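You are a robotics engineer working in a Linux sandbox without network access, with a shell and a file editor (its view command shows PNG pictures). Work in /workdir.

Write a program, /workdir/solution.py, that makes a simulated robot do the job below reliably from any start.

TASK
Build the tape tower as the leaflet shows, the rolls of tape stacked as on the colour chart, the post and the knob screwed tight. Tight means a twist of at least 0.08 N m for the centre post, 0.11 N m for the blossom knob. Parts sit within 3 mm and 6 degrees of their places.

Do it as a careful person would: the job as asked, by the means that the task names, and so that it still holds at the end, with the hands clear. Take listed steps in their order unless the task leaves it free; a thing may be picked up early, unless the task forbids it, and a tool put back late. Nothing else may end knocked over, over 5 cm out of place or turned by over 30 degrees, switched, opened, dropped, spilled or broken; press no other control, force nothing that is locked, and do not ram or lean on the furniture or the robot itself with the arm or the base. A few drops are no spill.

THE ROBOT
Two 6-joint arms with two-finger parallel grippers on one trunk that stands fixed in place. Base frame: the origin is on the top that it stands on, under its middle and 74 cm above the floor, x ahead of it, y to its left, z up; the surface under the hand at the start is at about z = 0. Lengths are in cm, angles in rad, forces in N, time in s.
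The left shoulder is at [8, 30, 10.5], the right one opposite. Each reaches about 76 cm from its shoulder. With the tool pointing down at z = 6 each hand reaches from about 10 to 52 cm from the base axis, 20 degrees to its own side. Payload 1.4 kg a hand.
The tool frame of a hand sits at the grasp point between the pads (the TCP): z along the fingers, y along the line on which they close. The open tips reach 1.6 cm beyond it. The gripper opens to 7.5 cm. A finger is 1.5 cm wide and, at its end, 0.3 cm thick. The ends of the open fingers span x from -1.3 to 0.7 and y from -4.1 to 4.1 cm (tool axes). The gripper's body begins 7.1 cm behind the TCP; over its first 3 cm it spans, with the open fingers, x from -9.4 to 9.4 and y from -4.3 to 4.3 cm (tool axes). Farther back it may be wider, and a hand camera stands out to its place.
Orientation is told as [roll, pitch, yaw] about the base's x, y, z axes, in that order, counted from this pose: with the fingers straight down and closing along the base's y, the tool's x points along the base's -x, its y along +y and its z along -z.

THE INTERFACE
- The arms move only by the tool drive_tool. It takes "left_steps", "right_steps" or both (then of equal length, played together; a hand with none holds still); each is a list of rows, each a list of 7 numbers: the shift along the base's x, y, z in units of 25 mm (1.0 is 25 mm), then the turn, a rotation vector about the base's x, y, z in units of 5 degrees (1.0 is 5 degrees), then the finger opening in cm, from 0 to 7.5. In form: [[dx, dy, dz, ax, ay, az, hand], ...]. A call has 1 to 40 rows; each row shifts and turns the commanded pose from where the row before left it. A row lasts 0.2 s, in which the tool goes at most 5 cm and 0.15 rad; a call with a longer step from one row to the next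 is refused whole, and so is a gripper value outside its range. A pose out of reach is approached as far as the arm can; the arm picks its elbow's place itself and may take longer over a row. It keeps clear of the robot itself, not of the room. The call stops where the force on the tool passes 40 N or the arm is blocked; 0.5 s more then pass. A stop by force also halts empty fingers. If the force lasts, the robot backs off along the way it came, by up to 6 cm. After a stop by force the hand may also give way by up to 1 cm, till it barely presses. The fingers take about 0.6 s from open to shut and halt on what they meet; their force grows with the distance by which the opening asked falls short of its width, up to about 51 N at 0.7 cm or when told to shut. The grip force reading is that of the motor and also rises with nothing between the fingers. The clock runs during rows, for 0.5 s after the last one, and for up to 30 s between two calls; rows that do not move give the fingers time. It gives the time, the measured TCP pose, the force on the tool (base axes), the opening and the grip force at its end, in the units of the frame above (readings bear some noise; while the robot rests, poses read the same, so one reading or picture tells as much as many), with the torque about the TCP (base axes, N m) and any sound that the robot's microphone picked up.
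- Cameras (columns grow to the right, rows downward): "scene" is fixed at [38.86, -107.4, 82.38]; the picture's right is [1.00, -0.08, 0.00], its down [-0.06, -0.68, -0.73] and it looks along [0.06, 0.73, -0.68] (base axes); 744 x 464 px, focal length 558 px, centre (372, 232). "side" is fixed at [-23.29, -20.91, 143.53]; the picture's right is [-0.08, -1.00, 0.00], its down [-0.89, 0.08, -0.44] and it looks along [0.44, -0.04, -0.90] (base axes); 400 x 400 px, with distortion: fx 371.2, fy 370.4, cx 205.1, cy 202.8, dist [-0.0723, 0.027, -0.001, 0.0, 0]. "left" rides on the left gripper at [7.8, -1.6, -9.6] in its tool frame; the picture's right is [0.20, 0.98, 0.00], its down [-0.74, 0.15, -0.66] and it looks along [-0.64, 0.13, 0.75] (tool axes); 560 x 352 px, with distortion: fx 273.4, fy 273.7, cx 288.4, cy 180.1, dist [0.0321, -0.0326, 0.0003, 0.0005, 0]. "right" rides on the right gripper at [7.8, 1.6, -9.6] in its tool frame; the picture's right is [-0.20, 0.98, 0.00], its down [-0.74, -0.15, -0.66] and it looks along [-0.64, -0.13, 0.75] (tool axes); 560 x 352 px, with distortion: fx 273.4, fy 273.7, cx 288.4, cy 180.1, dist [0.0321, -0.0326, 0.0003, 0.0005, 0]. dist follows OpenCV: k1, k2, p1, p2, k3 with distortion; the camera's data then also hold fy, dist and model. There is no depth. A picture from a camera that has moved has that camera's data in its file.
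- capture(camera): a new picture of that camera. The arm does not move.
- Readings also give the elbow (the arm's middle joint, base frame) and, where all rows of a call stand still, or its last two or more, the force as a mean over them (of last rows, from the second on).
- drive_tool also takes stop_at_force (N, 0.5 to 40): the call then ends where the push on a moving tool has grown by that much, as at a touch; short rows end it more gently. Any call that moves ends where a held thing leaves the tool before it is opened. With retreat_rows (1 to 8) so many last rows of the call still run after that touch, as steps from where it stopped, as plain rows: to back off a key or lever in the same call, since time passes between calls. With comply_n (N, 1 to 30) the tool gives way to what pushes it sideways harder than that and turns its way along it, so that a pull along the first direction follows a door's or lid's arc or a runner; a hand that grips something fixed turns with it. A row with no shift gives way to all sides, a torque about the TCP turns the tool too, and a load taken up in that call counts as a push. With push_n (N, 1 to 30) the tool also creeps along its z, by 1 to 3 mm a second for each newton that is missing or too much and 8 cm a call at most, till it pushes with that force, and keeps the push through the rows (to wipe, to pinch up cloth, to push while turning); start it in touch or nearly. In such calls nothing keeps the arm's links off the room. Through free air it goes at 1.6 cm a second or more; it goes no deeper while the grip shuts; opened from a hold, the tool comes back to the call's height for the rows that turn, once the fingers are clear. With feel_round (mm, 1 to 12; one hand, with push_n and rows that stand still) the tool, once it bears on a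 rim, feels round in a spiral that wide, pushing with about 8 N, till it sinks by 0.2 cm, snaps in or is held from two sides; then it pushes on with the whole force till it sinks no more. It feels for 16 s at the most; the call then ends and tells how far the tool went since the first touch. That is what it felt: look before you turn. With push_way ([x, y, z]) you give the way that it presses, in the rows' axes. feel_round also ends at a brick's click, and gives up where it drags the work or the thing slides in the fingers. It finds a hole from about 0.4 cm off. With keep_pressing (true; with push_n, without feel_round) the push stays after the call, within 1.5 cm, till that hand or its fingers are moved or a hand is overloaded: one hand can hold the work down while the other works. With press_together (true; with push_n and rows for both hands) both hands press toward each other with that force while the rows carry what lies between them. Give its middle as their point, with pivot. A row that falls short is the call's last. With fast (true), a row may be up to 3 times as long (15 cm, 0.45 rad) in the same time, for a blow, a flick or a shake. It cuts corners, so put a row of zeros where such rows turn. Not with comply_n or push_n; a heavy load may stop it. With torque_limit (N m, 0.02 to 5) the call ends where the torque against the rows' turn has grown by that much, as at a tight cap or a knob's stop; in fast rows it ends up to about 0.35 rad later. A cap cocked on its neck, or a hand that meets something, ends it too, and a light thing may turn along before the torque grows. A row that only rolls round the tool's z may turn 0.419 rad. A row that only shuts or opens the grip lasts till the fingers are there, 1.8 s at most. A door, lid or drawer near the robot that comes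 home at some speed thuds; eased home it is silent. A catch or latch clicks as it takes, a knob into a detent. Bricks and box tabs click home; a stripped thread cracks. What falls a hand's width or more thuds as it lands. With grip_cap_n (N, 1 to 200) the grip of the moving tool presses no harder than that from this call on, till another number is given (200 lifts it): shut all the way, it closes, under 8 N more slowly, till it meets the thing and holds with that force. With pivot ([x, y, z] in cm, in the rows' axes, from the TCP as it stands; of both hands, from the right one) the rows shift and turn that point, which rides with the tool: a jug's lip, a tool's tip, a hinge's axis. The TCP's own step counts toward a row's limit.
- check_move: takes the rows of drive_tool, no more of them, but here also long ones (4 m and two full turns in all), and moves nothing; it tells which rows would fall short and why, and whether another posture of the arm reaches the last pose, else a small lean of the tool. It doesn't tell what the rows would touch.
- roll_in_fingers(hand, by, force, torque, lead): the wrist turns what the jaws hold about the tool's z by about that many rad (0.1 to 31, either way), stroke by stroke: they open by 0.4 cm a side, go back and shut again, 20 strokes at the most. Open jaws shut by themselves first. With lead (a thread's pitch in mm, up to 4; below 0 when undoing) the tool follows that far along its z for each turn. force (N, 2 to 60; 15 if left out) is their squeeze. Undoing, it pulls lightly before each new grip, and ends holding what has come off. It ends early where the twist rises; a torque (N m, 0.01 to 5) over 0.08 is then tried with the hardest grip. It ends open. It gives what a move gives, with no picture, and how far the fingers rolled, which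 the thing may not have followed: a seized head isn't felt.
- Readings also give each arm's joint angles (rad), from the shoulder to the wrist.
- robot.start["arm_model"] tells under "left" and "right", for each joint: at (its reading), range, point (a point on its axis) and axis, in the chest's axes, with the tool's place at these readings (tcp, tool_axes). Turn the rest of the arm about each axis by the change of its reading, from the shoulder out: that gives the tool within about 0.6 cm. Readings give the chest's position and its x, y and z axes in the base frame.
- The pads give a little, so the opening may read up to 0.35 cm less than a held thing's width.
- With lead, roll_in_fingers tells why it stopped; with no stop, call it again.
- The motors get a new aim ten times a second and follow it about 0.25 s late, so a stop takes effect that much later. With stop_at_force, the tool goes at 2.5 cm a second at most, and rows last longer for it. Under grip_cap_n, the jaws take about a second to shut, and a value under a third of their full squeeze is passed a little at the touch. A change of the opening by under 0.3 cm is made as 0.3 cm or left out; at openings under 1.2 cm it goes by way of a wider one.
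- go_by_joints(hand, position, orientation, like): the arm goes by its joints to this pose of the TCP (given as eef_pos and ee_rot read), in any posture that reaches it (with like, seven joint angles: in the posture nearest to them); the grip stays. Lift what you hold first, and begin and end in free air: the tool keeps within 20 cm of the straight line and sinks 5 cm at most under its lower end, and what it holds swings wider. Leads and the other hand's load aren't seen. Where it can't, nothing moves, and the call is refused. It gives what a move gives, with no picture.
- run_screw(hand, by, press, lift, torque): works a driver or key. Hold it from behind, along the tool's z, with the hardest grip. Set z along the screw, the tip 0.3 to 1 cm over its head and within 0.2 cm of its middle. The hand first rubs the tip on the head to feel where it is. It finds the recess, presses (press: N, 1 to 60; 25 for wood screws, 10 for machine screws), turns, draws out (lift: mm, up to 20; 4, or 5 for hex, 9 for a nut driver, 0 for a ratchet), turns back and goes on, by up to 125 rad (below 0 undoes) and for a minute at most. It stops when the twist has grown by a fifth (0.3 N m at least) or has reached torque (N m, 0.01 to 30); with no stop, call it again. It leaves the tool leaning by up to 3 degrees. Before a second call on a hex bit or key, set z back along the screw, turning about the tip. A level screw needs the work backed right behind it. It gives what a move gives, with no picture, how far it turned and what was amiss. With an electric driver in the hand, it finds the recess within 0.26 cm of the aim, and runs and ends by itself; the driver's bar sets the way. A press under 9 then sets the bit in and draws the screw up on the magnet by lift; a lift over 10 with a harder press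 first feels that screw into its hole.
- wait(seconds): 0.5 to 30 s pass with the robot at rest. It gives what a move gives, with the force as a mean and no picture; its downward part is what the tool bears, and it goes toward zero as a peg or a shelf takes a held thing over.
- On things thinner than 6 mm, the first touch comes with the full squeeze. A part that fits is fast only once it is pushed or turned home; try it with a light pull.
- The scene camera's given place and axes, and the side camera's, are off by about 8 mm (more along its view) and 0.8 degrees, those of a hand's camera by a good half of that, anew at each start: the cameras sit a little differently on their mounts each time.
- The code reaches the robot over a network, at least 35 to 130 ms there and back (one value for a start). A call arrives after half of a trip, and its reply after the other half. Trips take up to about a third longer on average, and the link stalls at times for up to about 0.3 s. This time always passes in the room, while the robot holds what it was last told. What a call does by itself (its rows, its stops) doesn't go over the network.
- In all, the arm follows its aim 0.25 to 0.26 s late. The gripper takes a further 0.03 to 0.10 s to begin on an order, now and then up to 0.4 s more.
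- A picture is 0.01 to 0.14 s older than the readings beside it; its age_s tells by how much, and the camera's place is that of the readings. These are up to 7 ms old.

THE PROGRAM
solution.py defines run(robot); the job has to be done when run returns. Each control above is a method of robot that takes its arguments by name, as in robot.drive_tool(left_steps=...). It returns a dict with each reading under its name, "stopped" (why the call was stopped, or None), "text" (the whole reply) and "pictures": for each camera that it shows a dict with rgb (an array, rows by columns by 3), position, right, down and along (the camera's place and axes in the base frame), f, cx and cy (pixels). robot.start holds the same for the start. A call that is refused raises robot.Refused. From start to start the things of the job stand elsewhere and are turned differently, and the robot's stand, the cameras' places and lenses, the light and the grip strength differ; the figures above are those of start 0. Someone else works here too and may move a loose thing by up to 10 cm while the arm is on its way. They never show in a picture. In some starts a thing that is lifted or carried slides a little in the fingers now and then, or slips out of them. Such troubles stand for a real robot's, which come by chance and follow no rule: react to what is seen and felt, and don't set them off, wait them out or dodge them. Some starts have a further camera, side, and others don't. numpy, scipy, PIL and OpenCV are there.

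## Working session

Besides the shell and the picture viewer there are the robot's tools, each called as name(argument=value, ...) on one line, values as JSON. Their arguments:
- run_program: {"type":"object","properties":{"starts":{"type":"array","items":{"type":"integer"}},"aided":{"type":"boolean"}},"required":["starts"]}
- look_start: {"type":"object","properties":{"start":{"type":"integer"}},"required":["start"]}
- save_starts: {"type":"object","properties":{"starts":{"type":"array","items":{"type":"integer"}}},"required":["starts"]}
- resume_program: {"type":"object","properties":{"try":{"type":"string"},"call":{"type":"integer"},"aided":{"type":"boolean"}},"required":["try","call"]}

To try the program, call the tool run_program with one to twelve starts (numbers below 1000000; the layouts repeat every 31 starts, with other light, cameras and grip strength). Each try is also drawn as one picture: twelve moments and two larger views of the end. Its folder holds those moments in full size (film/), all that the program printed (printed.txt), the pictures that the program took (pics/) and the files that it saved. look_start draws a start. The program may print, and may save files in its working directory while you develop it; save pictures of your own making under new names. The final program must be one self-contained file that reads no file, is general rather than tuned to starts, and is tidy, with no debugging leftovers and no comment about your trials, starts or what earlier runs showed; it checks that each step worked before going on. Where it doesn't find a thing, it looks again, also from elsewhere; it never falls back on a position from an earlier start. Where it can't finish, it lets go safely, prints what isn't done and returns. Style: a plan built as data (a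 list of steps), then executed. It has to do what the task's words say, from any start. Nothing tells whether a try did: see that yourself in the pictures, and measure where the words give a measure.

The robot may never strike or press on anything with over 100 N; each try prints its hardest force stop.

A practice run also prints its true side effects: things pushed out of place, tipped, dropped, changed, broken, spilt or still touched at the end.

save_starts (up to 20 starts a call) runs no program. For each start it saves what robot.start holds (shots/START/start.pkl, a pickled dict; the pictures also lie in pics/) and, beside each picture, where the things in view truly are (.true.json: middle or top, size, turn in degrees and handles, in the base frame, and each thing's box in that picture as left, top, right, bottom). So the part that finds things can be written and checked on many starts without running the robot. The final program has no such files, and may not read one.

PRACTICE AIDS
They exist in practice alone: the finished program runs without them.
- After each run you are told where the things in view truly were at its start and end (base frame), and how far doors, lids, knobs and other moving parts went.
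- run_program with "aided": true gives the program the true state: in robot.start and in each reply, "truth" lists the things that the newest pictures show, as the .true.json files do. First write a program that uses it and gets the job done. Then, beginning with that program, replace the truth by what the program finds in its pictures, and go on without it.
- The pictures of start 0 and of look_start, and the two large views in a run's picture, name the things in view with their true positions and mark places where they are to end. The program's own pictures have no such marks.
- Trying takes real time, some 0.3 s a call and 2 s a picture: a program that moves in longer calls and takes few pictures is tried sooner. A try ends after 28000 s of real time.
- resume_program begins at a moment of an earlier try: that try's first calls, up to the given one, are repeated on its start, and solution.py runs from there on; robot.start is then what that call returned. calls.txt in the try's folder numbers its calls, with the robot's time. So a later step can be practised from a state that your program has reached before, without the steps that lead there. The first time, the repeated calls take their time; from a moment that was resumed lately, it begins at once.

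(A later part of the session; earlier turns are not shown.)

```bash
cd /workdir && cat src/p4_room* src/p5_bench*
```

```text
# ------------------------------------------------------- keeping clear of things

# The hand and the arm are balls (x, y, z, radius). All that stands in the room,
# but for the boards, is made of upright columns (x, y, radius, foot, top).

FIFTHS = np.linspace(0.2, 1, 5)


@functools.lru_cache(maxsize=None)
def hand_balls(opening, camera):
    """The fingers, the gripper's body and its camera, in tool axes."""
    balls = []
    for z in (1.55, 0.8, 0.0, -0.7, -1.5, -2.4, -3.3, -4.2, -5.2, -6.2):
        back = np.interp(-z, [-1.55, 0.7, 4.0, 6.2], [0.65, 2.3, 4.5, 6.5])
        thick = np.interp(-z, [-1.55, 1.4, 5.0], [0.3, 0.7, 2.5])
        balls += [(x, side * (opening / 2 + y), z, 0.0) for x in np.linspace(-back, 0.55, math.ceil(back / 1.1) + 1)
                  for y in (0, thick) for side in (-1, 1)]
    balls += [(x, y, -7.3, 1.1) for x in np.linspace(-8.4, -0.4, 7) for y in np.linspace(-3.3, 3.3, 6)]
    balls += [(x, y, -9.3, 1.6) for x in (-7.9, -4.4, -0.9) for y in (-2.8, 0, 2.8)]
    balls += [(-4.4, 0, z, 4.0) for z in (-11.5, -15.0)]
    balls += [(x, camera[1] * x / camera[0], -10.8, 1.0) for x in (1.0, 2.5, 4.0, 5.5)]
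    return np.array(balls + [(camera[0] + 0.2, camera[1], camera[2] - 0.5, 2.2)])


def arm_balls(linkage, angles):
    """Upper arm (the first three), forearm and wrist."""
    shoulder, elbow, knuckle, wrist = linkage.chain(angles)
    outward = turn_z(angles[0]) @ turn_y(angles[1:4].sum()) @ [-1, 0, 0]
    upper, fore = np.outer([0, 0.6, 1], elbow - shoulder) + shoulder, np.outer(FIFTHS, knuckle - elbow) + elbow
    return np.c_[np.r_[upper, fore, [wrist, wrist + 6 * outward]], [3.8, 3.8, 5.2, 3.8, 3.8, 3.8, 3.8, 4.2, 4.0, 3.8]]


def line_gaps(balls, start, end):
    """For each set of balls, how far it stays from its own stretch of a line."""
    along, offsets = (end - start)[..., None, :], balls[..., :3] - start[..., None, :]
    share = np.clip((offsets * along).sum(-1) / (along ** 2).sum(-1), 0, 1)
    return (np.linalg.norm(offsets - share[..., None] * along, axis=-1) - balls[..., 3]).min(-1)


def carried(pose, balls):
    return np.c_[pose.place(balls[:, :3]), balls[:, 3]]


def ball_columns(balls):
    return [(x, y, radius, z - radius, z + radius) for x, y, z, radius in balls]


def arm_columns(eye):
    """An arm that stands still, with its hand and its pedestal."""
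    arm = eye.arm
    hand = [(-1, y, z, 2.4 - 0.15 * z) for y in (-4, 4) for z in (0, -4)]
    hand += [(-4.4, 0, -9, 6.0), (-4.4, 0, -14, 4.2), (3, 0, -10.5, 2.2), (*eye.given.at, 2.8)]
    balls = np.r_[carried(arm.pose, np.array(hand)), arm_balls(arm.linkage, arm.angles)]
    return ball_columns(balls) + pedestal_columns(arm.linkage.foot)


def part_columns(kind, pose):
    """The columns of a part; one that doesn't stand upright is a row of short ones."""
    columns = []
    for x, y, radius, foot, top in KINDS[kind].columns:
        if pose.lean < 15 * DEG:
            at = pose.place([x, y, foot])
            columns.append((at[0], at[1], radius, at[2], at[2] + top - foot))
        else:
            middles = pose.place([(x, y, z) for z in np.linspace(foot, top, math.ceil((top - foot) / radius) + 1)])
            columns += ball_columns([(*middle, radius) for middle in middles])
    return columns


def part_balls(kind, pose):
    """Points round a part, for when it is a hand's load."""
    rings = [circle(12) * radius + (x, y, z) for x, y, radius, foot, top in KINDS[kind].columns
             for z in np.linspace(foot, top, math.ceil((top - foot) / 1.5) + 1)]
    return np.pad(pose.place(np.concatenate(rings)), ((0, 0), (0, 1)))


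def pedestal_columns(foot):
    """An arm's pedestal and the plate that it is bolted to."""
    return [(foot[0], foot[1], 4.8, 0, 14.0)] + [(foot[0] + x, foot[1] + y, 2.2, 0, 0.9)
                                                for x in (-1.8, 1.8) for y in (-8.2, -5, 5, 8.2)]


def mast_columns():
    foot = [(0, 0, 5.3, 0, 4.2), (0, 0, 4.7, 4.0, 5.6), (0, 0, 3.6, 5.0, 11.8)]
    return foot + [(-0.45 * (z - 10), 0, 2.8, z - 1.5, z + 1.5) for z in range(12, 60, 3)]


def column_gaps(balls, columns):
    """For each set of balls, how far it stays from the nearest column."""
    columns = np.reshape(columns, (-1, 5))
    low, high = (limit(balls[..., :3].reshape(-1, 3), 0) for limit in (np.min, np.max))
    reach = columns[:, 2:3] + 7
    columns = columns[((columns[:, :2] > low[:2] - reach) & (columns[:, :2] < high[:2] + reach)).all(1)
                      & (columns[:, 4] > low[2] - 7)]
    x, y, z, radius = (balls[..., k, None] for k in range(4))
    level = np.hypot(x - columns[:, 0], y - columns[:, 1]) - columns[:, 2]
    height = np.maximum(columns[:, 3] - z, z - columns[:, 4])
    gaps = np.hypot(np.maximum(level, 0), np.maximum(height, 0)) + np.minimum(np.maximum(level, height), 0)
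    return (gaps - radius).min((1, 2), initial=9.0)


def board_distances(points, board):
    """How far points are from a board, taken with its stand and all the room behind it."""
    back, side, up = np.moveaxis(board.pose.inverse().place(points), -1, 0)
    face = up * math.sin(board.lean) - back * math.cos(board.lean)
    return np.maximum.reduce([face, np.abs(side) - board.width / 2, up - board.height * math.cos(board.lean)])


class Space:
    """What one arm has to keep clear of, given its fingers' opening and its load."""

    LIFTS = np.array([(0, 0), (7, 0), (0, 8), (8, 8), (16, 0), (18, -12), (14, 14), (28, -18), (28, 0), (40, -20)]) * DEG

    def __init__(self, eye, columns, boards, opening=OPEN, load=(), floor=0.0):
        self.linkage, self.columns, self.boards, self.floor = eye.arm.linkage, columns, boards, floor
        self.hand = np.r_[hand_balls(round(opening, 1), tuple(eye.given.at)), np.reshape(load, (-1, 4))]

    def gaps(self, postures, floor=True):
        """How far the hand, its load and the arm stay from everything, in each posture."""
        hand = np.array([carried(self.linkage.true_pose(angles), self.hand) for angles in postures])
        arm = np.array([arm_balls(self.linkage, angles) for angles in postures])
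        whole = np.concatenate([hand, arm[:, 1:]], 1)
        foot = self.linkage.foot
        itself = np.minimum(line_gaps(hand, arm[:, 0, :3], arm[:, 2, :3]) - 5.0, line_gaps(hand, foot, foot + 7 * UP) - 5.7)
        gaps = [column_gaps(hand, self.columns + pedestal_columns(foot)[1:]), column_gaps(arm[:, 1:], self.columns),
                3 * itself]
        gaps += [(whole[..., 2] - whole[..., 3]).min(1) - self.floor] * floor
        gaps += [(board_distances(whole[..., :3], board) - whole[..., 3]).min(1) - 0.7 for board in self.boards]
        return np.min(gaps, 0)

    def gap(self, poses, floor=True, exact=True):
        """The least gap over some poses of the tool; minus infinity if one is out of reach."""
        postures = [self.linkage.solve(pose) if exact else self.linkage.posture(pose) for pose in poses]
        return -np.inf if any(angles is None for angles in postures) else self.gaps(postures, floor).min()

    def between(self, start, end, step=1.0):
        """Postures from one to another, each a row's length apart, without the first."""
        ends = [self.linkage.tool(angles) for angles in (start, (start + end) / 2, end)]
        moves = [a.to(b) for a, b in zip(ends, ends[1:])]
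        rows = 2 * max(max(length(shift) / 3.0, length(spin) / 0.11) for shift, spin in moves)
        return list(np.linspace(start, end, math.ceil(rows / step) + 2)[1:])

    def lifted(self, angles):
        """The posture itself, and some in which the hand is higher or nearer."""
        low, high = self.linkage.limits.T
        changes = [[0, -back, -stretch, back + stretch, 0, 0] for back, stretch in self.LIFTS[1:]]
        return [angles] + [np.clip(angles + change, np.maximum(low + 2 * DEG, [-4, -4, 12 * DEG, -4, -4, -4]), high - 2 * DEG)
                           for change in changes]

    def route(self, start, goal, margin=1.3):
        """Postures that lead clear of everything to a goal."""
        leave, arrive = np.minimum(self.gaps([start, goal]) - 0.15, margin)
        exits = [(a, way) for a in self.lifted(start) for way in [self.between(start, a, 0.6)] if self.gaps(way).min() > leave]
        entries = [(b, way) for b in self.lifted(goal) for way in [self.between(b, goal, 0.6)] if self.gaps(way).min() > arrive]
        pairs = sorted(itertools.product(exits, entries), key=lambda pair: len(pair[0][1]) + len(pair[1][1]))
        for (a, _), (b, _) in pairs:
            gaps = self.gaps(self.between(a, b, 0.6))
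            steps = np.arange(len(gaps)) * 0.25
            if (gaps > np.minimum.reduce([leave + steps, arrive + steps[::-1], np.full(len(gaps), margin)])).all():
                corners = [start] + [via for via in (a, b) if via is not start and via is not goal] + [goal]
                return [angles for ends in zip(corners, corners[1:]) for angles in self.between(*ends)]
        raise Trouble("no clear way")


# ------------------------------------------------------ what lies on the table

@dataclass(eq=False)
class Part:
    """A loose part, with the sum of what the pictures have told of it."""
    kind: str
    pose: Pose
    tone: np.ndarray = None
    weight: float = 0.0
    doubts: int = 0
    view: View = None
    failures: list = field(default_factory=list)

    @property
    def columns(self):
        return part_columns(self.kind, self.pose)

    def add(self, seen, view):
        if apart(seen.pose.at, self.pose.at) > 1.2:
            self.weight = 0.0
        share = seen.weight / (seen.weight + self.weight)
        shift, period = seen.pose.at - self.pose.at, KINDS[self.kind].period
        spin = wrapped(seen.pose.yaw - self.pose.yaw, period) if period else 0.0
        self.pose = self.pose.turned(UP * spin * share).shifted(shift * share)
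        if seen.tone is not None:
            self.tone = self.tone + (seen.tone - self.tone) * share
        self.weight, self.doubts, self.view = self.weight + seen.weight, 0, view


# A place in the tower: the kind of part that goes there, its peg (None for the
# middle), the height of the part's foot at home, and a roll's colour.
Seat = namedtuple("Seat", "kind peg height colour", defaults=(None,))


def seat_outline(seat):
    return outline_of(seat.kind, seat.colour and np.array(TAPES[seat.colour]))


class Tower:
    """The base and what has been built on it. Its x axis points to the back left peg."""

    def __init__(self, pose):
        self.pose = upright(pose.at, wrapped(pose.yaw - 60 * DEG, 120 * DEG) + 60 * DEG)
        self.filled = []

    @staticmethod
    def local(seat):
        return Pose((0 if seat.peg is None else peg_place(seat.peg)) + UP * seat.height)

    def place(self, seat):
        return self.pose @ self.local(seat)

    def columns(self, without=None):
        return part_columns("base", self.pose) + [column for seat in self.filled if seat != without
                                                  for column in part_columns(seat.kind, self.place(seat))]

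    def outline(self, eye):
        """The edges that the tower shows of its base, bare pegs, post, spindles, plate and newest roll."""
        pieces = [(None, disc_outline(eye))]
        pieces += [(None, peg_outline(eye, peg_place(k))) for k in range(3) if all(s.peg != k for s in self.filled)]
        for seat in self.filled:
            if seat.kind in ("post", "spindle", "plate") or seat.colour and seat is self.filled[-1]:
                at = self.local(seat).at
                edges = seat_outline(seat)(eye - at)
                pieces.append((seat, edges._replace(points=edges.points + at)))
        shown = []
        for own, edges in pieces:
            others = [column for seat in self.filled if seat != own for column in part_columns(seat.kind, self.local(seat))]
            keep = ~hidden(eye, edges.points, others)
            shown.append(Edges(*(values[keep] for values in edges)))
        return joined(*shown)

    def track(self, view, posts, steady):
        """Fit the tower anew to a picture; tells whether it shows. If steady, it can only have shifted a little."""
        spread = freedom(0.4, 0.05, 0.004, 0.006) if steady else freedom(0.5, 0.2, 0.004, 0.06)
        for guess in itertools.chain([self.pose], () if steady else self._elsewhere(view)):
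            found = fit([view], guess, self.outline, spread, posts, (10, 6, 4, 2.5, 2))
            if found.share > 0.35 and found.count > (10 if steady else 18 if guess is self.pose else 45):
                self.pose = upright(found.pose.at, found.pose.yaw)
                self.last = found[1:]  #DBG
                return True
        return False

    def _elsewhere(self, view):
        for guess in first_guesses(view, "base")[:3]:
            if apart(guess.at, self.pose.at) < 14:
                for spin in (0, -12, 12, -24, 24):
                    yield upright(guess.at, self.pose.yaw + spin * DEG)


class Bench:
    """All that is known of the table, and how well each patch of it has been seen."""

    def __init__(self, eye, fixed):
        self.eye, self.fixed = eye, fixed
        self.parts, self.boards, self.tower = [], [], None
        self.stands, self.load_columns = [], []
        self.extent, self.last_loss = None, None
        foot = eye.arm.linkage.foot
        cells = np.array([(x, y, 0.0) for x in range(-12, 90, 3) for y in range(-108, 110, 3)])
        reach = np.linalg.norm(cells - foot, axis=1)
        self.cells = cells[(reach > 7) & (reach < 80)]
        self.grains = np.full(len(self.cells), 0.6)

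    def columns(self, without=None):
        loose = [column for part in self.parts if part is not without for column in part.columns]
        return self.fixed + self.stands + loose + (self.tower.columns(without) if self.tower else [])

    def space(self, without=None, **options):
        return Space(self.eye, self.columns(without), self.boards, **options)

    def screens(self):
        """Columns that block the view of the table: the robot, its load and the tower as a whole."""
        screens = self.fixed + self.load_columns + pedestal_columns(self.eye.arm.linkage.foot)[:1]
        if self.tower:
            top = max(column[4] for column in self.tower.columns())
            screens.append((*self.tower.pose.at[:2], 7.2, 0, top if self.tower.filled else BASE_TOP))
        return screens

    def in_sight(self, eye, points):
        """Which points have nothing big between them and a camera."""
        clear = ~hidden(eye, points, self.screens())
        rays = points + (eye - points) * np.linspace(0, 0.8, 12)[:, None, None]
        for board in self.boards:
            clear &= (board_distances(rays, board) > 0).all(0)
        return clear

    def find_boards(self):
        """Place the leaflet and the chart; the wall is just behind the leaflet."""
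        frame = self.tower.pose.turned(-60 * DEG * UP)
        leaflet, chart = (find_board(self.eye.views, board, frame) for board in (leaflet_board(), chart_board()))
        self.boards = [board for board in (leaflet, chart) if board]
        if leaflet:
            self.boards.append(Board(leaflet.pose @ Pose([17, 0, 0]), 400.0, 200.0, 0.0, None))
        if chart:
            self.stands = [(*chart.pose.place([-0.6, side, 0])[:2], 1.9, 0, 1.4) for side in np.linspace(-7, 7, 8)]
        return bool(leaflet and chart)

    def find_base(self, views):
        """Set up the tower where these pictures show the base best."""
        found = [seen for view in views for guess in first_guesses(view, "base")[:2]
                 for seen in [sighting(view, "base", guess)] if seen]
        if found:
            best = max(found, key=lambda seen: seen.weight).pose
            self.tower = Tower(fit(views, best, base_outline, freedom(0.5, yaw=0.2)).pose)
        return bool(found)

    def note_extent(self):
        """The table reaches at least as far as the parts lie on it."""
        places = [part.pose.at for part in self.parts] + list(self.tower.pose.place(circle(8) * BASE_RADIUS))
        self.extent = cv2.convexHull(np.float32(places)[:, :2].copy())

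    def on_table(self, points):
        return np.array([cv2.pointPolygonTest(self.extent, (float(x), float(y)), False) >= 0 for x, y, _ in points])

    def loose(self, kind):
        return [part for part in self.parts if part.kind == kind]

    def wanted(self, kind):
        """How many parts of a kind are not yet in the tower."""
        return KINDS[kind].count - sum(seat.kind == kind for seat in self.tower.filled)

    def update(self, view):
        """Take in all that a picture shows of the loose parts."""
        for kind in ("plate", "post", "spindle", "knob", "roll"):
            if self.wanted(kind) or self.loose(kind):
                for seen in self._update_kind(view, kind):
                    if self.eye.learning and kind == "roll":
                        self.eye.mark(view, seen)
        patch = self.cells + (circle(4) * 2 + UP)[:, None]
        shown = view.sees(patch).all(0) & self.in_sight(view.pose.at, self.cells + UP)
        self.grains[shown] = np.minimum(self.grains, view.grain(self.cells))[shown]

    def _update_kind(self, view, kind):
        radius, found = KINDS[kind].radius, []
        known = [part for part in self.loose(kind) if part.pose.lean < 15 * DEG]
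        guesses = [part.pose for part in known] + first_guesses(view, kind)
        places = np.reshape([guess.at for guess in guesses], (-1, 3)) + UP
        for guess in itertools.compress(guesses, self.in_sight(view.pose.at, places)):
            if any(apart(guess.at, seen.pose.at) < radius + 1 for seen in found):
                continue
            posts = [c for part in self.parts if apart(part.pose.at, guess.at) > radius + 1 for c in part.columns]
            seen = sighting(view, kind, guess, posts + self.screens())
            if seen and all(apart(seen.pose.at, other.pose.at) > radius + 1 for other in found):
                found.append(seen)
                part = next((p for p in known if apart(p.pose.at, seen.pose.at) < radius + 1), None)
                if part is None:
                    part = Part(kind, seen.pose, seen.tone)
                    self.parts.append(part)
                part.add(seen, view)
        for part in known:
            if part.view is not view and self._plain_to_see(view, part):
                part.doubts += 2 if view.bare(part.pose.place(KINDS[kind].skin)) > 0.8 else 1
                if part.doubts >= 2 and 1500 * part.doubts / view.grain(part.pose.at) ** 2 > part.weight:
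                    self.forget(part)
        return found

    def _plain_to_see(self, view, part):
        points = part_balls(part.kind, part.pose)[:, :3]
        others = [column for other in self.parts if other is not part for column in other.columns]
        shown = view.sees(points) & self.in_sight(view.pose.at, points + UP * 0.1) & ~hidden(view.pose.at, points, others)
        return shown.mean() > 0.9 and view.grain(part.pose.at) < 0.2

    def forget(self, part):
        """A part is no longer where it was: the table round there has to be seen again."""
        if part in self.parts:
            self.parts.remove(part)
        self.unsee(part.pose.at, 14)

    def unsee(self, at, radius):
        self.last_loss = at
        self.grains[np.linalg.norm(self.cells - at * [1, 1, 0], axis=1) < radius] = 0.6

    def rolls(self):
        """The loose rolls by their colours, shared out so that all fit best."""
        colours = [colour for colour in TAPES if all(seat.colour != colour for seat in self.tower.filled)]
        rolls = self.loose("roll")
        costs = np.reshape([tape_mismatch(roll.tone, colour) for roll in rolls for colour in colours],
                           (len(rolls), len(colours)))
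        pairs = zip(*linear_sum_assignment(np.minimum(costs, 0.4) ** 2))
        return {colours[c]: rolls[r] for r, c in pairs if costs[r, c] < 0.3}

    def part_for(self, seat):
        """The loose part that is to go to a seat; None if none is known."""
        if seat.kind == "roll":
            return self.rolls().get(seat.colour)
        return max(self.loose(seat.kind), key=lambda part: part.weight, default=None)

    def complete(self):
        return (len(self.rolls()) >= self.wanted("roll")
                and all(len(self.loose(kind)) >= self.wanted(kind) for kind in ("plate", "post", "spindle", "knob")))

    def unseen(self, near, spread):
        """For each patch of the table, how much a missing part is to be expected there."""
        free = column_gaps(np.pad(self.cells + UP, ((0, 0), (0, 1)))[:, None], self.screens()) > 1.5
        for board in self.boards:
            free &= board_distances(self.cells, board) > 1.5
        distances = np.linalg.norm(self.cells - near * [1, 1, 0], axis=1)
        return free * np.exp(-(distances / spread) ** 2) * np.clip((self.grains - 0.12) / 0.25, 0.01, 1) ** 2
```

```bash
cd /workdir && cat src/p6_look* src/p7_plan*
```

```text
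# ------------------------------------------------------------ looking round

class Scout:
    """Takes the hand camera round the table."""

    # Swing toward the mast, reach, height, tilt and turn of the hand, for the first look round.
    TOUR = [(70, 19, 15, 0, 60), (65, 20, 17, 5, 0), (35, 24, 14, 0, 105), (32, 22, 17, 5, 0),
            (38, 18, 14, 0, -112), (10, 25, 20, 15, 0), (0, 26, 14, 15, 55), (-10, 26, 14, 15, -55),
            (-38, 18, 14, 0, 112), (-32, 22, 17, 5, 0), (-35, 24, 14, 0, -105), (-65, 22, 17, 5, 0),
            (-70, 22, 15, 0, -55)]
    ABOVE_ALL = ROD_TOP + 0.6

    def __init__(self, robot, side):
        self.arm = Arm(robot, side)
        self.eye = Eye(self.arm)
        idle = Eye(Arm(robot, "left" if side == "right" else "right"))
        self.bench = Bench(self.eye, mast_columns() + arm_columns(idle))
        self.foot = self.arm.linkage.foot

    def go(self, pose, space):
        self.arm.travel(space.route(self.arm.angles, self.arm.posture(pose)))

    def tour(self):
        """Look round from near the arm's foot; tells whether this arm has the base in its reach."""
        self.eye.adopt(View(self.arm.robot.start["pictures"][self.arm.side]), OPEN)
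        start = self.arm.pose
        self.arm.glide(Pose([*start.at[:2], max(start.at[2], 15)], tool_axes(bearing(start.at - self.foot), 8 * DEG)))
        inward = -np.sign(self.foot[1]) * DEG
        space = self.bench.space(floor=self.ABOVE_ALL)
        for swing, reach, height, tilt, spin in self.TOUR[::1 if self.arm.angles[0] / inward > -20 else -1]:
            pose = Pose(self.foot + reach * heading(swing * inward) + UP * height,
                        tool_axes((swing + spin) * inward, tilt * DEG))
            if space.gap([pose]) > 1.3:
                self.go(pose, space)
                self.eye.look()
        self.eye.adjust()
        return self.bench.find_base(self.eye.views) and apart(self.bench.tower.pose.at, self.foot) < 46

    def survey(self):
        """Place the boards and the parts, and look further till nothing is missing."""
        self.bench.find_boards()
        for view in self.eye.views:
            self.bench.update(view)
        for _ in range(10):
            if self.bench.complete():
                break
            self.peer(self.bench.unseen(self.bench.tower.pose.at, 40))
        self.eye.calibrate()
        self.bench.find_base(self.eye.views)
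        self.bench.find_boards()
        self.bench.note_extent()
        self.eye.stop_learning()

    def outlooks(self):
        """Poses of the tool from which to look at the table."""
        for swing, reach, height, tilt, spin in itertools.product(
                range(-105, 106, 15), (16, 24, 32, 40, 48, 55), (13.5, 18), (0, 15, 30), (0, -50, 50, -105, 105)):
            pose = Pose(self.foot + reach * heading(swing * DEG) + UP * height, tool_axes((swing + spin) * DEG, tilt * DEG))
            angles = self.arm.linkage.solve(pose, margin=4 * DEG)
            if angles is not None:
                yield pose, angles

    def peer(self, interest):
        """Look from where the patches of most interest show best."""
        bench, lens, now = self.bench, self.eye.latest, self.arm.angles
        chosen = np.argsort(-interest)[:250]
        cells, interest = bench.cells[chosen] + UP, interest[chosen]
        scored = []
        for pose, angles in self.outlooks():
            camera = pose @ self.eye.mount()
            rays = cells - camera.at
            grains = (rays ** 2).sum(1) / -rays[:, 2] / lens.focal[0]
            pixels = lens.project(cells, camera)
            shown = np.isfinite(lens.sample(pixels + [[[-14, -14]], [[14, -14]], [[-14, 14]], [[14, 14]]])[..., 0]).all(0)
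            gains = interest * shown * np.clip((0.36 - grains) / 0.2, 0, 1) / (1 + 0.1 * length(angles - now))
            scored.append((gains, pose, camera))
        scored = sorted(scored, key=lambda entry: -entry[0].sum())[:120]
        scored.sort(key=lambda entry: -entry[0] @ bench.in_sight(entry[2].at, cells))
        space = bench.space(floor=self.ABOVE_ALL)
        gains, pose, _ = next((entry for entry in scored if space.gap([entry[1]]) > 2), (None, None, None))
        if pose is None:
            bench.grains[chosen[:60]] = 0.12
            return None
        self.go(pose, bench.space())
        view, before = self.eye.look(), bench.grains.copy()
        bench.update(view)
        tried = chosen[gains > 0]
        bench.grains[tried] = np.minimum(bench.grains[tried], np.minimum(before[tried], 0.38) / 2 + 0.06)
        return view


def working_sides(start):
    """Both arms' names, first that of the arm on whose side the scene camera shows the rolls."""
    view = View(start["pictures"]["scene"])
    middle = np.array([(x, y, 0.0) for x in range(10, 50, 2) for y in range(-45, 45, 2)])
    view.develop(np.nanmedian(view.sample(view.project(middle), view.rgb), 0))
    rolls = filter(None, (sighting(view, "roll", guess) for guess in first_guesses(view, "roll")))
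    return ("left", "right") if sum(seen.pose.at[1] for seen in rolls) > 0 else ("right", "left")


# ---------------------------------------------------------- choosing a grip

# How a kind of part is gripped: at which height, how far beyond the TCP, its width
# there, with what force, and how far the fingers may lean when it is set in place.
Grip = namedtuple("Grip", "height depth width force lean")
GRIPS = {
    "post": Grip(5.2, 0.0, 1.9, 22, 26 * DEG),
    "spindle": Grip(5.3, 0.0, 2.6, 22, 31 * DEG),
    "roll": Grip(1.1, 0.9, 4.0, 14, 36 * DEG),
    "plate": Grip(1.4, 0.9, 2.9, 28, 36 * DEG),
    "knob": Grip(1.2, 0.9, 3.25, 22, 21 * DEG),
}
SCREWS = ("post", "knob")
WIDE, LOOSE = 2.6, 1.1  # by how much the fingers open beyond a part to take it, and to let it go
HOVER = 7.5
LEAST_GAP = 0.25

# Where a part is to be set down: its pose there, and the heights above that at
# which it may bump into something on the way, the highest first.
Goal = namedtuple("Goal", "pose ledges")
# How it gets there: its pose with the yaw chosen, and from how high it is let go.
Placing = namedtuple("Placing", "pose drop")


# Where shut fingers can hook a part to draw it nearer: how far beyond its middle, and how high.
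HOOKS = {"roll": (-ROLL_BORE, ROLL_HEIGHT), "plate": (HUB_RADIUS, HUB_TOP), "knob": (1.4, KNOB_HEIGHT)}


def hook_pose(part, axes):
    """The tool with the underside of its shut fingers on a part's edge."""
    beyond, height = HOOKS[part.kind]
    outward = heading(bearing(axes[:, 2]))
    under = np.cross(axes[:, 2], np.cross(outward, UP))
    return Pose(part.pose.at + beyond * outward + height * UP - 0.45 * axes[:, 2] - 0.35 * under, axes)


def grip_pose(part, yaw, tilt):
    grip, axes = GRIPS[part.kind], tool_axes(yaw, tilt)
    return Pose(part.pose.place(UP * grip.height) - grip.depth * axes[:, 2], axes)


def facing(tool):
    """The yaw and the tilt of a tool whose fingers close along a level line."""
    yaw = bearing(tool.axes[:, 1]) - 90 * DEG
    return yaw, math.atan2(tool.axes[:, 2] @ heading(yaw), -tool.axes[2, 2])


def backed(tool, rise):
    """The tool raised, and drawn back the more, the more it leans."""
    return tool.shifted(rise * (UP - tool.axes[:, 2] * [1, 1, 0]))


def ranked(candidates, surcharge):
    """The choices of some (cost, choice) pairs with their whole costs, the cheapest first.

    A choice's surcharge is only worked out once it can matter.
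    """
    queue = sorted((cost, k, False, choice) for k, (cost, choice) in enumerate(candidates))
    while queue and queue[0][0] < np.inf:
        cost, k, whole, choice = heapq.heappop(queue)
        if whole:
            yield choice, cost
        else:
            heapq.heappush(queue, (cost + surcharge(choice), k, True, choice))


def cheapest(candidates, surcharge):
    return next(ranked(candidates, surcharge), (None, np.inf))


def gap_cost(gap, wanted):
    return np.inf if gap < LEAST_GAP else 2 * max(0.0, 1 - gap / wanted) ** 2


def shunning(part, tool):
    """What it costs to come at a part in much the same way as has failed before."""
    failures = sum(length(tool.to(failed)[1]) < 22 * DEG for failed in part.failures)
    return 3 * failures if failures < 4 else np.inf


class Planner:
    """Chooses how to hold a part so that it can be both taken and set down."""

    def __init__(self, bench):
        self.bench, self.linkage = bench, bench.eye.arm.linkage

    def strain(self, tool):
        """How awkward a pose of the tool is; infinite if it is out of reach."""
        angles = self.linkage.solve(tool)
        if angles is None:
            return np.inf
        spare = np.minimum(angles - self.linkage.limits[:, 0], self.linkage.limits[:, 1] - angles).min()
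        return (0.25 * angles[5] ** 2 + 0.3 * angles[4] ** 2 + ((facing(tool)[1] - 10 * DEG) / (30 * DEG)) ** 2 / 2
                + max(0, 1 - angles[2] / (35 * DEG)) ** 2 + max(0, 1 - spare / (12 * DEG)) ** 2)

    def crowding(self, part, tool):
        """What it costs to bring the open fingers down round a part; infinite if they would hit something."""
        space = self.bench.space(part, opening=GRIPS[part.kind].width + WIDE, floor=part.pose.at[2])
        if min(space.gap([tool]), space.gap([backed(tool, 2.5)])) < LEAST_GAP:
            return np.inf
        return gap_cost(space.gap([backed(tool, rise) for rise in (0, 1.2, 2.5, 5, HOVER)], floor=False, exact=False), 1.4)

    def grasps(self, part, goal):
        """The tool's poses for taking a part, to a goal if one is given, the best first."""
        radial, placings = bearing(part.pose.at - self.linkage.foot), {}

        def surcharge(tool):
            cost, hold = self.crowding(part, tool), tool.inverse() @ part.pose
            if goal is None or cost == np.inf:
                return cost
            key = tuple((hold.axes if part.kind == "plate" else hold.axes[:, 2]).round(2).ravel())
            if key not in placings:
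                placings[key] = self.placing(part, hold, goal)[1]
            return cost + placings[key]

        tools = [grip_pose(part, radial + spin * DEG, tilt * DEG) for spin in range(-120, 121, 15) for tilt in range(-35, 46, 5)]
        return (tool for tool, _ in ranked([(self.strain(tool) + shunning(part, tool), tool) for tool in tools], surcharge))

    def placing(self, part, hold, goal, slack=0.0):
        """How to set a held part down, and what that costs."""
        grip, tool = GRIPS[part.kind], hold.inverse()
        yaw, tilt = facing(tool)
        if goal.ledges and abs(tilt) > grip.lean + slack:
            return None, np.inf
        space = self.bench.space(part, opening=grip.width + LOOSE)
        top = max(goal.ledges, default=0.0) + 3
        drops = np.arange(0, top - 2.9, 0.5) if part.kind == "roll" else [0.0]
        if part.kind == "plate" and goal.ledges:
            yaws = goal.pose.yaw + np.arange(3) * 120 * DEG
        else:
            yaws = bearing(goal.pose.at - self.linkage.foot) - yaw + np.arange(-120, 121, 15) * DEG

        def surcharge(placing):
            way = [placing.pose.shifted(UP * rise) @ tool for rise in np.linspace(placing.drop, top, 6)]
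            if part.kind in SCREWS and goal.ledges:
                way += [placing.pose.turned(-UP * spin * DEG) @ tool for spin in (30, 60, 90)]
            return gap_cost(space.gap(way), 0.8) + self.strain(way[5]) / 2

        poses = [upright(goal.pose.at, yaw) for yaw in yaws]
        return cheapest([(strain / 2 + 0.6 * drop, Placing(pose, drop))
                         for pose in poses for strain in [self.strain(pose @ tool)] for drop in drops], surcharge)

    def arc(self, seat):
        """Poses of the tool, 8 degrees apart, for the longest clockwise stroke on a screw."""
        part = Part(seat.kind, self.bench.tower.place(seat))
        space = self.bench.space(seat, opening=GRIPS[seat.kind].width + 1.6)
        radial, arcs = bearing(part.pose.at - self.linkage.foot), []
        for tilt in np.arange(0, 26, 5) * DEG:
            tools = [grip_pose(part, radial + spin * DEG, tilt) for spin in range(104, -105, -8)]
            free = [self.strain(tool) < np.inf and space.gap([tool], floor=False) > 0.9 for tool in tools]
            arcs += [[tool for tool, _ in run] for ok, run in itertools.groupby(zip(tools, free), lambda pair: pair[1]) if ok]
        return min(arcs, key=lambda arc: 2 * np.mean([self.strain(tool) for tool in arc]) - len(arc), default=[])

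    def hauls(self, part):
        """The tool's axes for hooking a part, each with the shift that draws it nearer, the best first."""
        space, outward = self.bench.space(part, opening=0.0, floor=part.pose.at[2]), bearing(part.pose.at - self.linkage.foot)
        distance = max(apart(part.pose.at, self.linkage.foot) - 59, 5)

        def surcharge(haul):
            tool, shift = hook_pose(part, haul[0]), haul[1]
            way = [backed(tool, rise) for rise in (3, 6)] + [tool.shifted(shift * share) for share in np.linspace(0, 1, 6)]
            swept = np.array([part_balls(part.kind, part.pose.shifted(shift * share)) for share in np.linspace(0.2, 1, 8)])
            return (gap_cost(space.gap(way, floor=False), 1.4) + gap_cost(space.gap(way), 0.5)
                    + min(3, gap_cost(column_gaps(swept, space.columns).min(), 1.5)))

        hauls = [(tool_axes(outward + swerve * DEG, tilt * DEG, roll * DEG), -distance * heading(outward + swerve * DEG))
                 for swerve in range(-45, 46, 15) for tilt in range(30, 71, 5) for roll in (-90, 90)]
        costs = [self.strain(tool) + shunning(part, tool) for axes, _ in hauls for tool in [hook_pose(part, axes)]]
        return (haul for haul, _ in ranked(zip(costs, hauls), surcharge))

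    def free_spot(self, part, hold):
        """A placing on a free patch of the table, from where the part is easy to take."""
        bench, radius = self.bench, KINDS[part.kind].radius
        spots = bench.cells[bench.on_table(bench.cells)]
        columns = [column for column in bench.columns() if column[3] < 15]
        room = np.minimum.reduce([np.min([np.linalg.norm(spots[:, :2] - c[:2], axis=1) - c[2] for c in columns], 0)]
                                 + [board_distances(spots, board) for board in bench.boards]) - radius
        costs = (np.maximum(1 - room / 6, 0) ** 2 * 6 + ((np.linalg.norm(spots - self.linkage.foot, axis=1) - 40) / 14) ** 2
                 + np.linalg.norm(spots - part.pose.at, axis=1) / 50)
        spot, _ = cheapest(zip(costs[room > 1.2], spots[room > 1.2]),
                           lambda spot: 0 if self.placing(part, hold, Goal(Pose(spot), ()))[0] else np.inf)
        return None if spot is None else self.placing(part, hold, Goal(Pose(spot), ()))[0]
```

```bash
cd /workdir && cat src/p8_build* src/p9_job*
```

```text
# ---------------------------------------------------------------- building

# The heights at which the foot of a part may land on something on its way home.
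LEDGES = {
    "post": (STUD_TOP,),
    "spindle": (PEG_TOP,),
    "roll": (BASE_TOP + PIN_TOP, BASE_TOP + SHOULDER),
    "plate": (BASE_TOP + ROD_TOP, BASE_TOP + PIN_TOP),
    "knob": (BASE_TOP + ROD_TOP,),
}
# How far above home a part may come to rest and still be in: screws wait on their threads.
STANDS_PROUD = {"post": 0.9, "spindle": 0.7, "roll": 0.6, "plate": 0.45, "knob": 0.7}
# Where round the likeliest place a hole is sought, along the hand's heading and across it.
SEARCH = 0.12 * np.array([(0, 0), (0, 0), (1, 0), (-1, 0), (0, 1), (0, -1), (1, 1), (-1, -1), (1, -1), (-1, 1), (2, 0), (-2, 0)])
# The twist to screw to, and the grip for that.
TWISTS = {"post": (0.125, 35), "knob": (0.18, 30)}


class Builder(Scout):
    """Takes the parts, sets them in place and screws them tight."""

    def __init__(self, robot, side):
        super().__init__(robot, side)
        self.planner = Planner(self.bench)
        self.load, self.hold = None, None

    # Steps of the plan.

    def install(self, seat):
        """Bring a part to its seat, by way of a new grip where that is needed, and see that it sits there."""
        for _ in range(16):
            if seat in self.bench.tower.filled:
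                if self.shows(seat, self.sight()) or self.shows(seat, self.overlook()):
                    return
                self.bench.tower.filled.remove(seat)
                self.bench.unsee(self.bench.tower.pose.at, 25)
                raise Trouble("the part is not at its place")
            if self.load is None:
                self.fetch(seat)
                continue
            placing, _ = self.planner.placing(self.load, self.hold, self.goal(seat), slack=4 * DEG)
            if placing:
                self.insert(seat, placing)
            else:
                self.set_aside()
        raise Trouble("the part doesn't get there")

    def tighten(self, seat):
        """Turn a screw, stroke by stroke, till its twist is well over what is asked."""
        arm, tower, grip = self.arm, self.bench.tower, GRIPS[seat.kind]
        wanted, force = TWISTS[seat.kind]
        twists = []
        for stroke in range(24):
            arc = self.planner.arc(seat)
            if len(arc) < 6:
                raise Trouble("no room to turn the screw")
            arc = [tower.pose.inverse() @ tool for tool in arc]
            self.swing_back([tower.pose @ tool for tool in arc], grip.width + 1.6)
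            before = tower.pose
            self.sight()
            arc = [before.shifted(tower.pose.at - before.at) @ tool for tool in arc]
            arm.settle(arc[0], 0.12)
            if abs(arm.grip(0, grip_cap_n=force) - grip.width) > 0.5:
                raise Trouble("the screw is not between the fingers")
            done, rows, tight = 1, 2, False
            while done < len(arc) and not tight:
                arm.drive([arm.order(tool) for tool in arc[done:done + rows]])
                twists.append(arm.read("torque")[2])
                beyond_friction = np.array(twists[-3:]) - np.clip(np.median(twists), 0.03, 0.08)
                done, rows = done + rows, 1 if beyond_friction[-1] > 0.05 else 2
                tight = len(twists) > 2 and max(beyond_friction.mean(), beyond_friction[-1] - 0.08) > wanted
            note("twists", stroke, np.array(twists[-9:]))  #DBG
            arm.grip(grip.width + 1.6)
            if tight:
                self.rise(3)
                return self.sight()
        raise Trouble("the screw doesn't come tight")

    def withdraw(self, _seat=None):
        """Take the hand clear of the tower."""
        self.rise(3)
        outward = bearing(self.bench.tower.pose.at - self.foot)
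        space = self.bench.space(floor=ROD_TOP)
        poses = [Pose(self.foot + 20 * heading(outward + swing * DEG) + 20 * UP, tool_axes(outward + swing * DEG, 10 * DEG))
                 for swing in (0, -20, 20, -40, 40)]
        self.go(max(poses, key=lambda pose: min(space.gap([pose]), 5)), self.bench.space())

    # Taking a part.

    def goal(self, seat):
        return Goal(self.bench.tower.place(seat), [height - seat.height for height in LEDGES[seat.kind]])

    def find(self, seat):
        bench = self.bench
        for spread in (12, 12, 16, 16, 22, 22, 30, 30, 45, 45, 45, 45):
            if bench.part_for(seat) is None:
                self.peer(bench.unseen(bench.tower.pose.at if bench.last_loss is None else bench.last_loss, spread))
        if bench.part_for(seat) is None:
            bench.unsee(bench.tower.pose.at, 100)
            raise Trouble("the part is nowhere to be seen")
        return bench.part_for(seat)

    def fetch(self, seat):
        """Take the part for a seat, or else do what brings that nearer."""
        part = self.find(seat)
        opening = GRIPS[part.kind].width + WIDE
        tools = itertools.chain(*(itertools.islice(self.planner.grasps(part, goal), 25) for goal in (self.goal(seat), None)))
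        tool = next((tool for tool in tools if self.can_come_at(tool, opening, HOVER)), None)
        if tool is None:
            return self.haul(part)
        note("fetch", seat.colour or seat.kind, part.pose.at, "r %.0f" % apart(part.pose.at, self.foot), np.array(facing(tool)) / DEG)  #DBG
        high = self.hover(part, tool, opening, HOVER)
        tool = grip_pose(part, *facing(tool))
        if high and self.bench.part_for(seat) is part:
            part.failures.append(tool)
            if self.planner.crowding(part, tool) < np.inf and self.arm.can_pass(straight(self.arm.aim, self.arm.order(tool), 2)):
                self.take(part, tool, high)

    def can_come_at(self, tool, opening, rise):
        """Whether there is a way to above a pose, and the robot lets the hand down from there."""
        arm, space = self.arm, self.bench.space(opening=opening)
        arm.opening = opening
        try:
            way = space.route(arm.angles, arm.posture(backed(tool, rise)))
        except Trouble:
            return False
        orders = [arm.linkage.tool(angles) for angles in way[::-4][::-1]]
        return arm.can_pass(orders + [arm.order(backed(tool, rise / 2)), arm.order(tool)])

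    def hover(self, part, tool, opening, rise):
        """Look at a part from above a pose; gives the picture if the part is still about there."""
        expected, space = part.pose, self.bench.space(opening=opening)
        self.arm.opening = opening
        self.go(backed(tool, rise), space)
        view = self.eye.look()
        self.bench.update(view)
        note("hover", part.view is view, part.pose.at - expected.at)  #DBG
        if part.view is not view:
            part.failures.append(tool)
        return view if part.view is view and apart(part.pose.at, expected.at) < 2 else None

    def take(self, part, tool, high):
        arm, grip, looks = self.arm, GRIPS[part.kind], KINDS[part.kind]
        arm.glide(backed(tool, 2.5))
        low = self.eye.look()
        outline, posts = outline_of(part.kind, part.tone), self.bench.columns(part)
        found = fit([high, low], part.pose, outline, freedom(1, 0.3, yaw=0.2 if looks.period else 0), posts)
        check = fit([low], found.pose, outline, freedom(0.5, 0.1), posts, (3, 2))
        note("near", found.pose.at - part.pose.at, "%.2f %d" % found[1:], check.pose.at - found.pose.at, "%.2f %d" % check[1:])  #DBG
        if check.share < 0.4 or apart(found.pose.at, part.pose.at) > 1.0:
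            return arm.glide(backed(tool, HOVER))
        pose = check.pose
        tool = tool.shifted(pose.at - part.pose.at)
        arm.glide(backed(tool, 0.4), 1.2)
        arm.settle(tool, 0.2)
        width = arm.grip(0, grip_cap_n=grip.force)
        if abs(width - grip.width) > 0.45:
            arm.grip(grip.width + WIDE)
            arm.glide(backed(tool, HOVER))
            raise Trouble("the fingers closed to %.1f cm" % width)
        hold = arm.pose.inverse() @ pose
        self.load, self.hold = part, hold.shifted([0, -hold.place(UP * grip.height)[1], 0])
        note("hold", hold.place(UP * grip.height))  #DBG
        self.bench.parts.remove(part)
        part.failures.clear()
        arm.glide(backed(arm.pose, 4), 1.5)

    def haul(self, part):
        """Draw a part nearer with the tips of the shut fingers."""
        hauls = itertools.islice(self.planner.hauls(part), 25) if part.kind in HOOKS else ()
        axes, shift = next((haul for haul in hauls if self.can_come_at(hook_pose(part, haul[0]), 0.0, 6)), (None, None))
        if axes is None:
            part.failures.clear()
            raise Trouble("the part can't be reached")
        note("haul", part.kind, part.pose.at, shift, axes[:, 2])  #DBG
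        if self.hover(part, hook_pose(part, axes), 0.0, 6):
            tool = hook_pose(part, axes)
            self.arm.glide(backed(tool, 1.0))
            self.arm.settle(tool.shifted(0.2 * UP), 0.3)
            self.arm.nudge(tool.shifted(-0.4 * UP))
            self.arm.drive(straight(self.arm.aim, self.arm.aim.shifted(shift), 0.6))
            self.arm.glide(backed(self.arm.pose, 5))
            part.pose, part.weight = part.pose.shifted(shift), 0.0
            self.bench.update(self.eye.look())

    # Setting it down.

    def space(self):
        """What the hand has to keep clear of, with its load if it has one."""
        if self.load is None:
            return self.bench.space(opening=self.arm.opening)
        return self.bench.space(opening=GRIPS[self.load.kind].width, load=part_balls(self.load.kind, self.hold))

    def carry(self, pose):
        """Take the load through free air till it is at a pose."""
        self.go(pose @ self.hold.inverse(), self.space())

    def load_columns(self, tool):
        return part_columns(self.load.kind, tool @ self.hold) if self.load else []

    def overlook(self):
        """Look at the tower from beside it, where the fingers and their load hide little of it."""
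        tower, lens, space = self.bench.tower, self.eye.latest, self.space()
        outward = bearing(tower.pose.at - self.foot)

        def shown(tool):
            camera = tool @ self.eye.mount()
            points = tower.pose.place(tower.outline(tower.pose.inverse().place(camera.at)).points)
            inside = np.isfinite(lens.sample(lens.project(points, camera))[:, 0])
            return (inside & ~hidden(camera.at, points, self.load_columns(tool))).sum()

        tools = [Pose(tower.pose.at + turn_z(outward) @ [-back, side, height], tool_axes(outward + spin * DEG, tilt * DEG))
                 for back, side, height, spin, tilt in itertools.product((2, 6, 10), (-13, -8, 8, 13), (16, 20), (-25, 0, 25), (10, 22))]
        tools = sorted((tool for tool in tools if space.gap([tool]) > 2), key=shown, reverse=True)
        for tool in tools[:1] + [tool for tool in tools if apart(tool.at, tools[0].at) > 12][:1]:
            self.go(tool, space)
            view = self.eye.look()
            if tower.track(view, self.load_columns(self.eye.tool(view)), steady=False):
                note("overlook", tower.pose.at, "%.1f" % (tower.pose.yaw / DEG), "%.2f %d" % tower.last)  #DBG
                return view
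        raise Trouble("the tower is nowhere to be seen")

    def sight(self, ledge=None):
        """See where the tower is and how the load sits; ledge is a height on which the load rests."""
        view, tower = self.eye.look(), self.bench.tower
        before = tower.pose  #DBG
        if not tower.track(view, self.load_columns(self.eye.tool(view)), steady=self.load is not None):
            raise Trouble("the tower doesn't show")
        note("tower", tower.pose.at - before.at, "%.1f" % ((tower.pose.yaw - before.yaw) / DEG), "z %.2f" % tower.pose.at[2], "%.2f %d" % tower.last)  #DBG
        if self.load:
            self.see_load(view, None if ledge is None else tower.pose.at[2] + ledge)
        return view

    def see_load(self, view, height=None):
        """Fit the load to a picture: where it was, or else slid down the pads. height is that of its foot, if known."""
        tool, kind = self.eye.tool(view), self.load.kind
        pose, yaw, outline = tool @ self.hold, facing(tool)[0], outline_of(kind, self.load.tone)
        if height is not None:
            pose = Pose([*pose.at[:2], height], pose.axes)
        spin, lean = 0.1 * bool(KINDS[kind].period), 0.002 if kind == "knob" else 0.02
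        found = fit([view], pose, outline, [0.25, 0.12, 0.03, lean, lean, spin], (), (8, 5, 2.5, 2), yaw=yaw)
        fits = [found]  #DBG
        if found.share < 0.5 or apart(found.pose.at, pose.at) > 0.17:
            spread = [0.25, 0.12, 0.8 if height is None else 0.03, lean, 3 * lean, 2 * spin]
            starts = [pose.shifted(-down * UP).turned(spin * sense * UP) for sense in ((-2, 0, 2) if spin else (0,))
                      for down in ((0, 0.4, 0.8, 1.3) if height is None else (0,))]
            slid = max((fit([view], pose, outline, spread, (), (12, 8, 5, 2.5, 2), start, yaw) for start in starts),
                       key=lambda each: each.share)
            fits.append(slid)  #DBG
            found = slid if slid.share > max(found.share + 0.1, 0.42) else found
        note("inhand", *(f"{(turn_z(-yaw) @ d[0]).round(2)} {(turn_z(-yaw) @ d[1] / DEG).round(1)} {f.share:.2f} {f.count}" for f in fits for d in [(tool @ self.hold).to(f.pose)]))  #DBG
        self.hold = tool.inverse() @ (found.pose if found.share > 0.3 else pose)

    def lower(self, target, ledges, depth):
        """Lower the load onto a pose, till it bears on something or is at a depth; tells how high it is then."""
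        arm, pressed = self.arm, 0.0
        height = lambda: (arm.pose @ self.hold).at[2] - target.at[2]
        while height() > depth + 0.1:
            before = height()
            near = min(abs(before - ledge - 0.2) for ledge in (*ledges, 0.0)) < 0.9
            step = 0.3 if near else 0.7
            if pressed < 0.5:
                arm.nudge(target.shifted(UP * (before - step)) @ self.hold.inverse())
            else:
                arm.drive([arm.aim.shifted(-UP * step)])
            sunk = before - height()
            pressed = max(0.0, pressed + step - sunk) if sunk < 0.12 else 0.0
            note("low", (arm.pose @ self.hold).at - target.at, "%.2f" % pressed)  #DBG
            if pressed > (1.0 if near else 2.0):
                arm.drive([arm.aim.shifted(UP * (pressed - 0.3))])
                break
        return height()

    def wiggle(self):
        """Move the load round in a small circle and twist it to and fro, to free it where it binds."""
        arm, axis = self.arm, (self.arm.aim @ self.hold).at
        ways = [*circle(8), *circle(8), np.zeros(3)]
        arm.drive([arm.aim.turned(UP * way[1] * 4 * DEG, axis).shifted(0.25 * way) for way in ways])

    def insert(self, seat, placing):
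        """Set the load on its seat, looking and trying again where it lands on a ledge, and let it go."""
        arm, tower, kind = self.arm, self.bench.tower, seat.kind
        ledges, local = self.goal(seat).ledges, tower.pose.inverse() @ placing.pose
        depth, home = placing.drop + 0.1 if kind == "roll" else -0.4, placing.drop + STANDS_PROUD[kind]
        if kind == "plate":
            self.see_load(self.overlook())
        self.carry((tower.pose @ local).shifted(UP * (ledges[0] + 3)))
        self.sight()
        for shift in SEARCH:
            arm.glide((tower.pose @ local).shifted(UP * (ledges[0] + 0.9)) @ self.hold.inverse(), 1.2)
            self.sight()
            target = (tower.pose @ local).shifted(turn_z(facing(arm.pose)[0]) @ [*shift, 0])
            rest = self.lower(target, ledges, depth)
            note("REST", seat.colour or kind, "%.2f" % rest, shift)  #DBG
            for _ in range(2):
                if home < rest < ledges[0] - 0.25:
                    self.wiggle()
                    rest = self.lower(target, ledges, depth)
                    note("REST", "+", "%.2f" % rest)  #DBG
            if rest <= home:
                return self.release(seat, ledges[0] + 3 - rest)
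            self.sight(next((seat.height + ledge for ledge in ledges if -0.2 < rest - ledge < 1.2), None))
            arm.glide(arm.pose.shifted(UP * max(ledges[0] + 0.9 - rest, 0.5)), 1.2)
        raise Trouble("the part doesn't go on")

    def release(self, seat, rise):
        """Let the load go at its seat; a screw is first started on its thread."""
        arm, axis = self.arm, (self.arm.pose @ self.hold).at
        if seat.kind in SCREWS:
            arm.drive([arm.order(arm.pose.turned(-UP * spin * DEG, axis).shifted(-0.6 * UP)) for spin in range(8, 89, 8)])
        self.load = None
        self.bench.tower.filled.append(seat)
        arm.grip(GRIPS[seat.kind].width + LOOSE)
        self.rise(rise)

    def shows(self, seat, view):
        """Whether a picture shows a part at a seat."""
        home, outline = self.bench.tower.place(seat), seat_outline(seat)
        if seat.kind == "knob":
            home = upright(home.at, knob_yaw(view, home.at + 0.35 * UP))
        spread = freedom(0.1 if seat.colour else 0.02, 0.5, 0.01, 0.1 * (seat.kind == "knob"))
        found = fit([view], home, outline, spread, self.bench.tower.columns(seat), (8, 5, 2.5, 2))
        note("CONFIRM", seat.colour or seat.kind, found.pose.at - home.at, "%.1f" % (found.pose.lean / DEG), "%.2f %d" % found[1:])  #DBG
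        return found.share > 0.35 and found.count > 10 and abs(found.pose.at[2] - home.at[2]) < STANDS_PROUD[seat.kind]

    def set_aside(self):
        """Set the load down on a free patch of the table."""
        arm, part = self.arm, self.load
        placing = self.planner.free_spot(part, self.hold)
        if placing is None:
            raise Trouble("no free place on the table")
        note("aside", placing.pose.at)  #DBG
        self.carry(placing.pose.shifted(3 * UP))
        view = self.eye.look()
        self.see_load(view)
        self.bench.load_columns = self.load_columns(arm.pose)
        self.bench.update(view)
        self.bench.load_columns = []
        if column_gaps(part_balls(part.kind, placing.pose)[None], self.bench.columns()).min() < 0.6:
            return
        arm.glide(placing.pose.shifted(1.2 * UP) @ self.hold.inverse(), 1.2)
        self.lower(placing.pose, (), -0.8)
        pose = arm.pose @ self.hold
        part.pose, part.weight, self.load = upright(pose.at * [1, 1, 0], pose.yaw), 0.0, None
        self.bench.parts.append(part)
        arm.grip(GRIPS[part.kind].width + WIDE)
        arm.glide(backed(arm.pose, 5))

    # Small moves.

    def rise(self, height):
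        self.arm.glide(self.arm.pose.shifted(UP * height), 1.5)

    def swing_back(self, arc, opening):
        """Bring the open fingers round a screw, at the start of a stroke."""
        arm = self.arm
        nearest = int(np.argmin([length(arm.pose.to(tool)[1]) for tool in arc]))
        arm.opening = opening
        if apart(arm.pose.at, arc[nearest].at) > 1.0:
            self.go(arc[nearest].shifted(4.5 * UP), self.bench.space(opening=opening))
            self.sight()
        arm.glide(arc[nearest], 1.5)
        if nearest:
            arm.follow([arm.order(tool) for tool in arc[nearest - 1::-1]])

    def recover(self):
        """After trouble: see whether the load is still there, and get the hand into free air."""
        arm = self.arm
        if self.load and abs(arm.read("width") - GRIPS[self.load.kind].width) > 0.6:
            self.load = None
            self.bench.unsee(arm.pose.at, 25)
        if self.load is None:
            arm.grip(min(arm.read("width") + 1.2, OPEN))
        if arm.pose.at[2] < 13:
            near_tower = apart(arm.pose.at, self.bench.tower.pose.at) < BASE_RADIUS
            arm.glide(arm.pose.shifted(UP * (14.5 - arm.pose.at[2])) if near_tower else backed(arm.pose, 4))
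        self.overlook()


# ----------------------------------------------------------------- the job

Step = namedtuple("Step", "name action seat")
ATTEMPTS = 6


def make_plan():
    """The steps of the leaflet, in its order."""
    post, knob = Seat("post", None, BASE_TOP), Seat("knob", None, BASE_TOP + SHOULDER + HUB_TOP)
    plan = [Step("set the centre post on the base", Builder.install, post),
            Step("screw the centre post tight", Builder.tighten, post)]
    plan += [Step(f"set a spindle on the {stack} peg", Builder.install, Seat("spindle", peg, BASE_TOP))
             for stack, (peg, _) in CHART.items()]
    plan += [Step(f"stack the {colour} roll at the {stack}", Builder.install,
                  Seat("roll", peg, BASE_TOP + level * ROLL_HEIGHT, colour))
             for stack, (peg, colours) in CHART.items() for level, colour in enumerate(colours)]
    return plan + [Step("put the top plate on", Builder.install, Seat("plate", None, BASE_TOP + SHOULDER)),
                   Step("set the blossom knob on the post", Builder.install, knob),
                   Step("screw the blossom knob tight", Builder.tighten, knob),
                   Step("take the hand clear", Builder.withdraw, None)]


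def carry_out(builder, step):
    """Do a step, if need be in several attempts; tells whether it is done."""
    for attempt in range(ATTEMPTS):
        try:
            if attempt:
                builder.recover()
            step.action(builder, step.seat)
            return True
        except (Trouble, builder.arm.robot.Refused) as trouble:
            print(f"Trouble while trying to {step.name}: {trouble}")
            note("TROUBLE", trouble)  #DBG
    return False


def execute(builder, plan):
    while plan and carry_out(builder, plan[0]):
        note("DONE", plan[0].name)  #DBG
        plan.pop(0)
    for step in plan:
        print("Not done:", step.name)


def run(robot):
    builder = Builder(robot, working_sides(robot.start)[0])
    builder.tour()
    builder.survey()
    execute(builder, make_plan())
```

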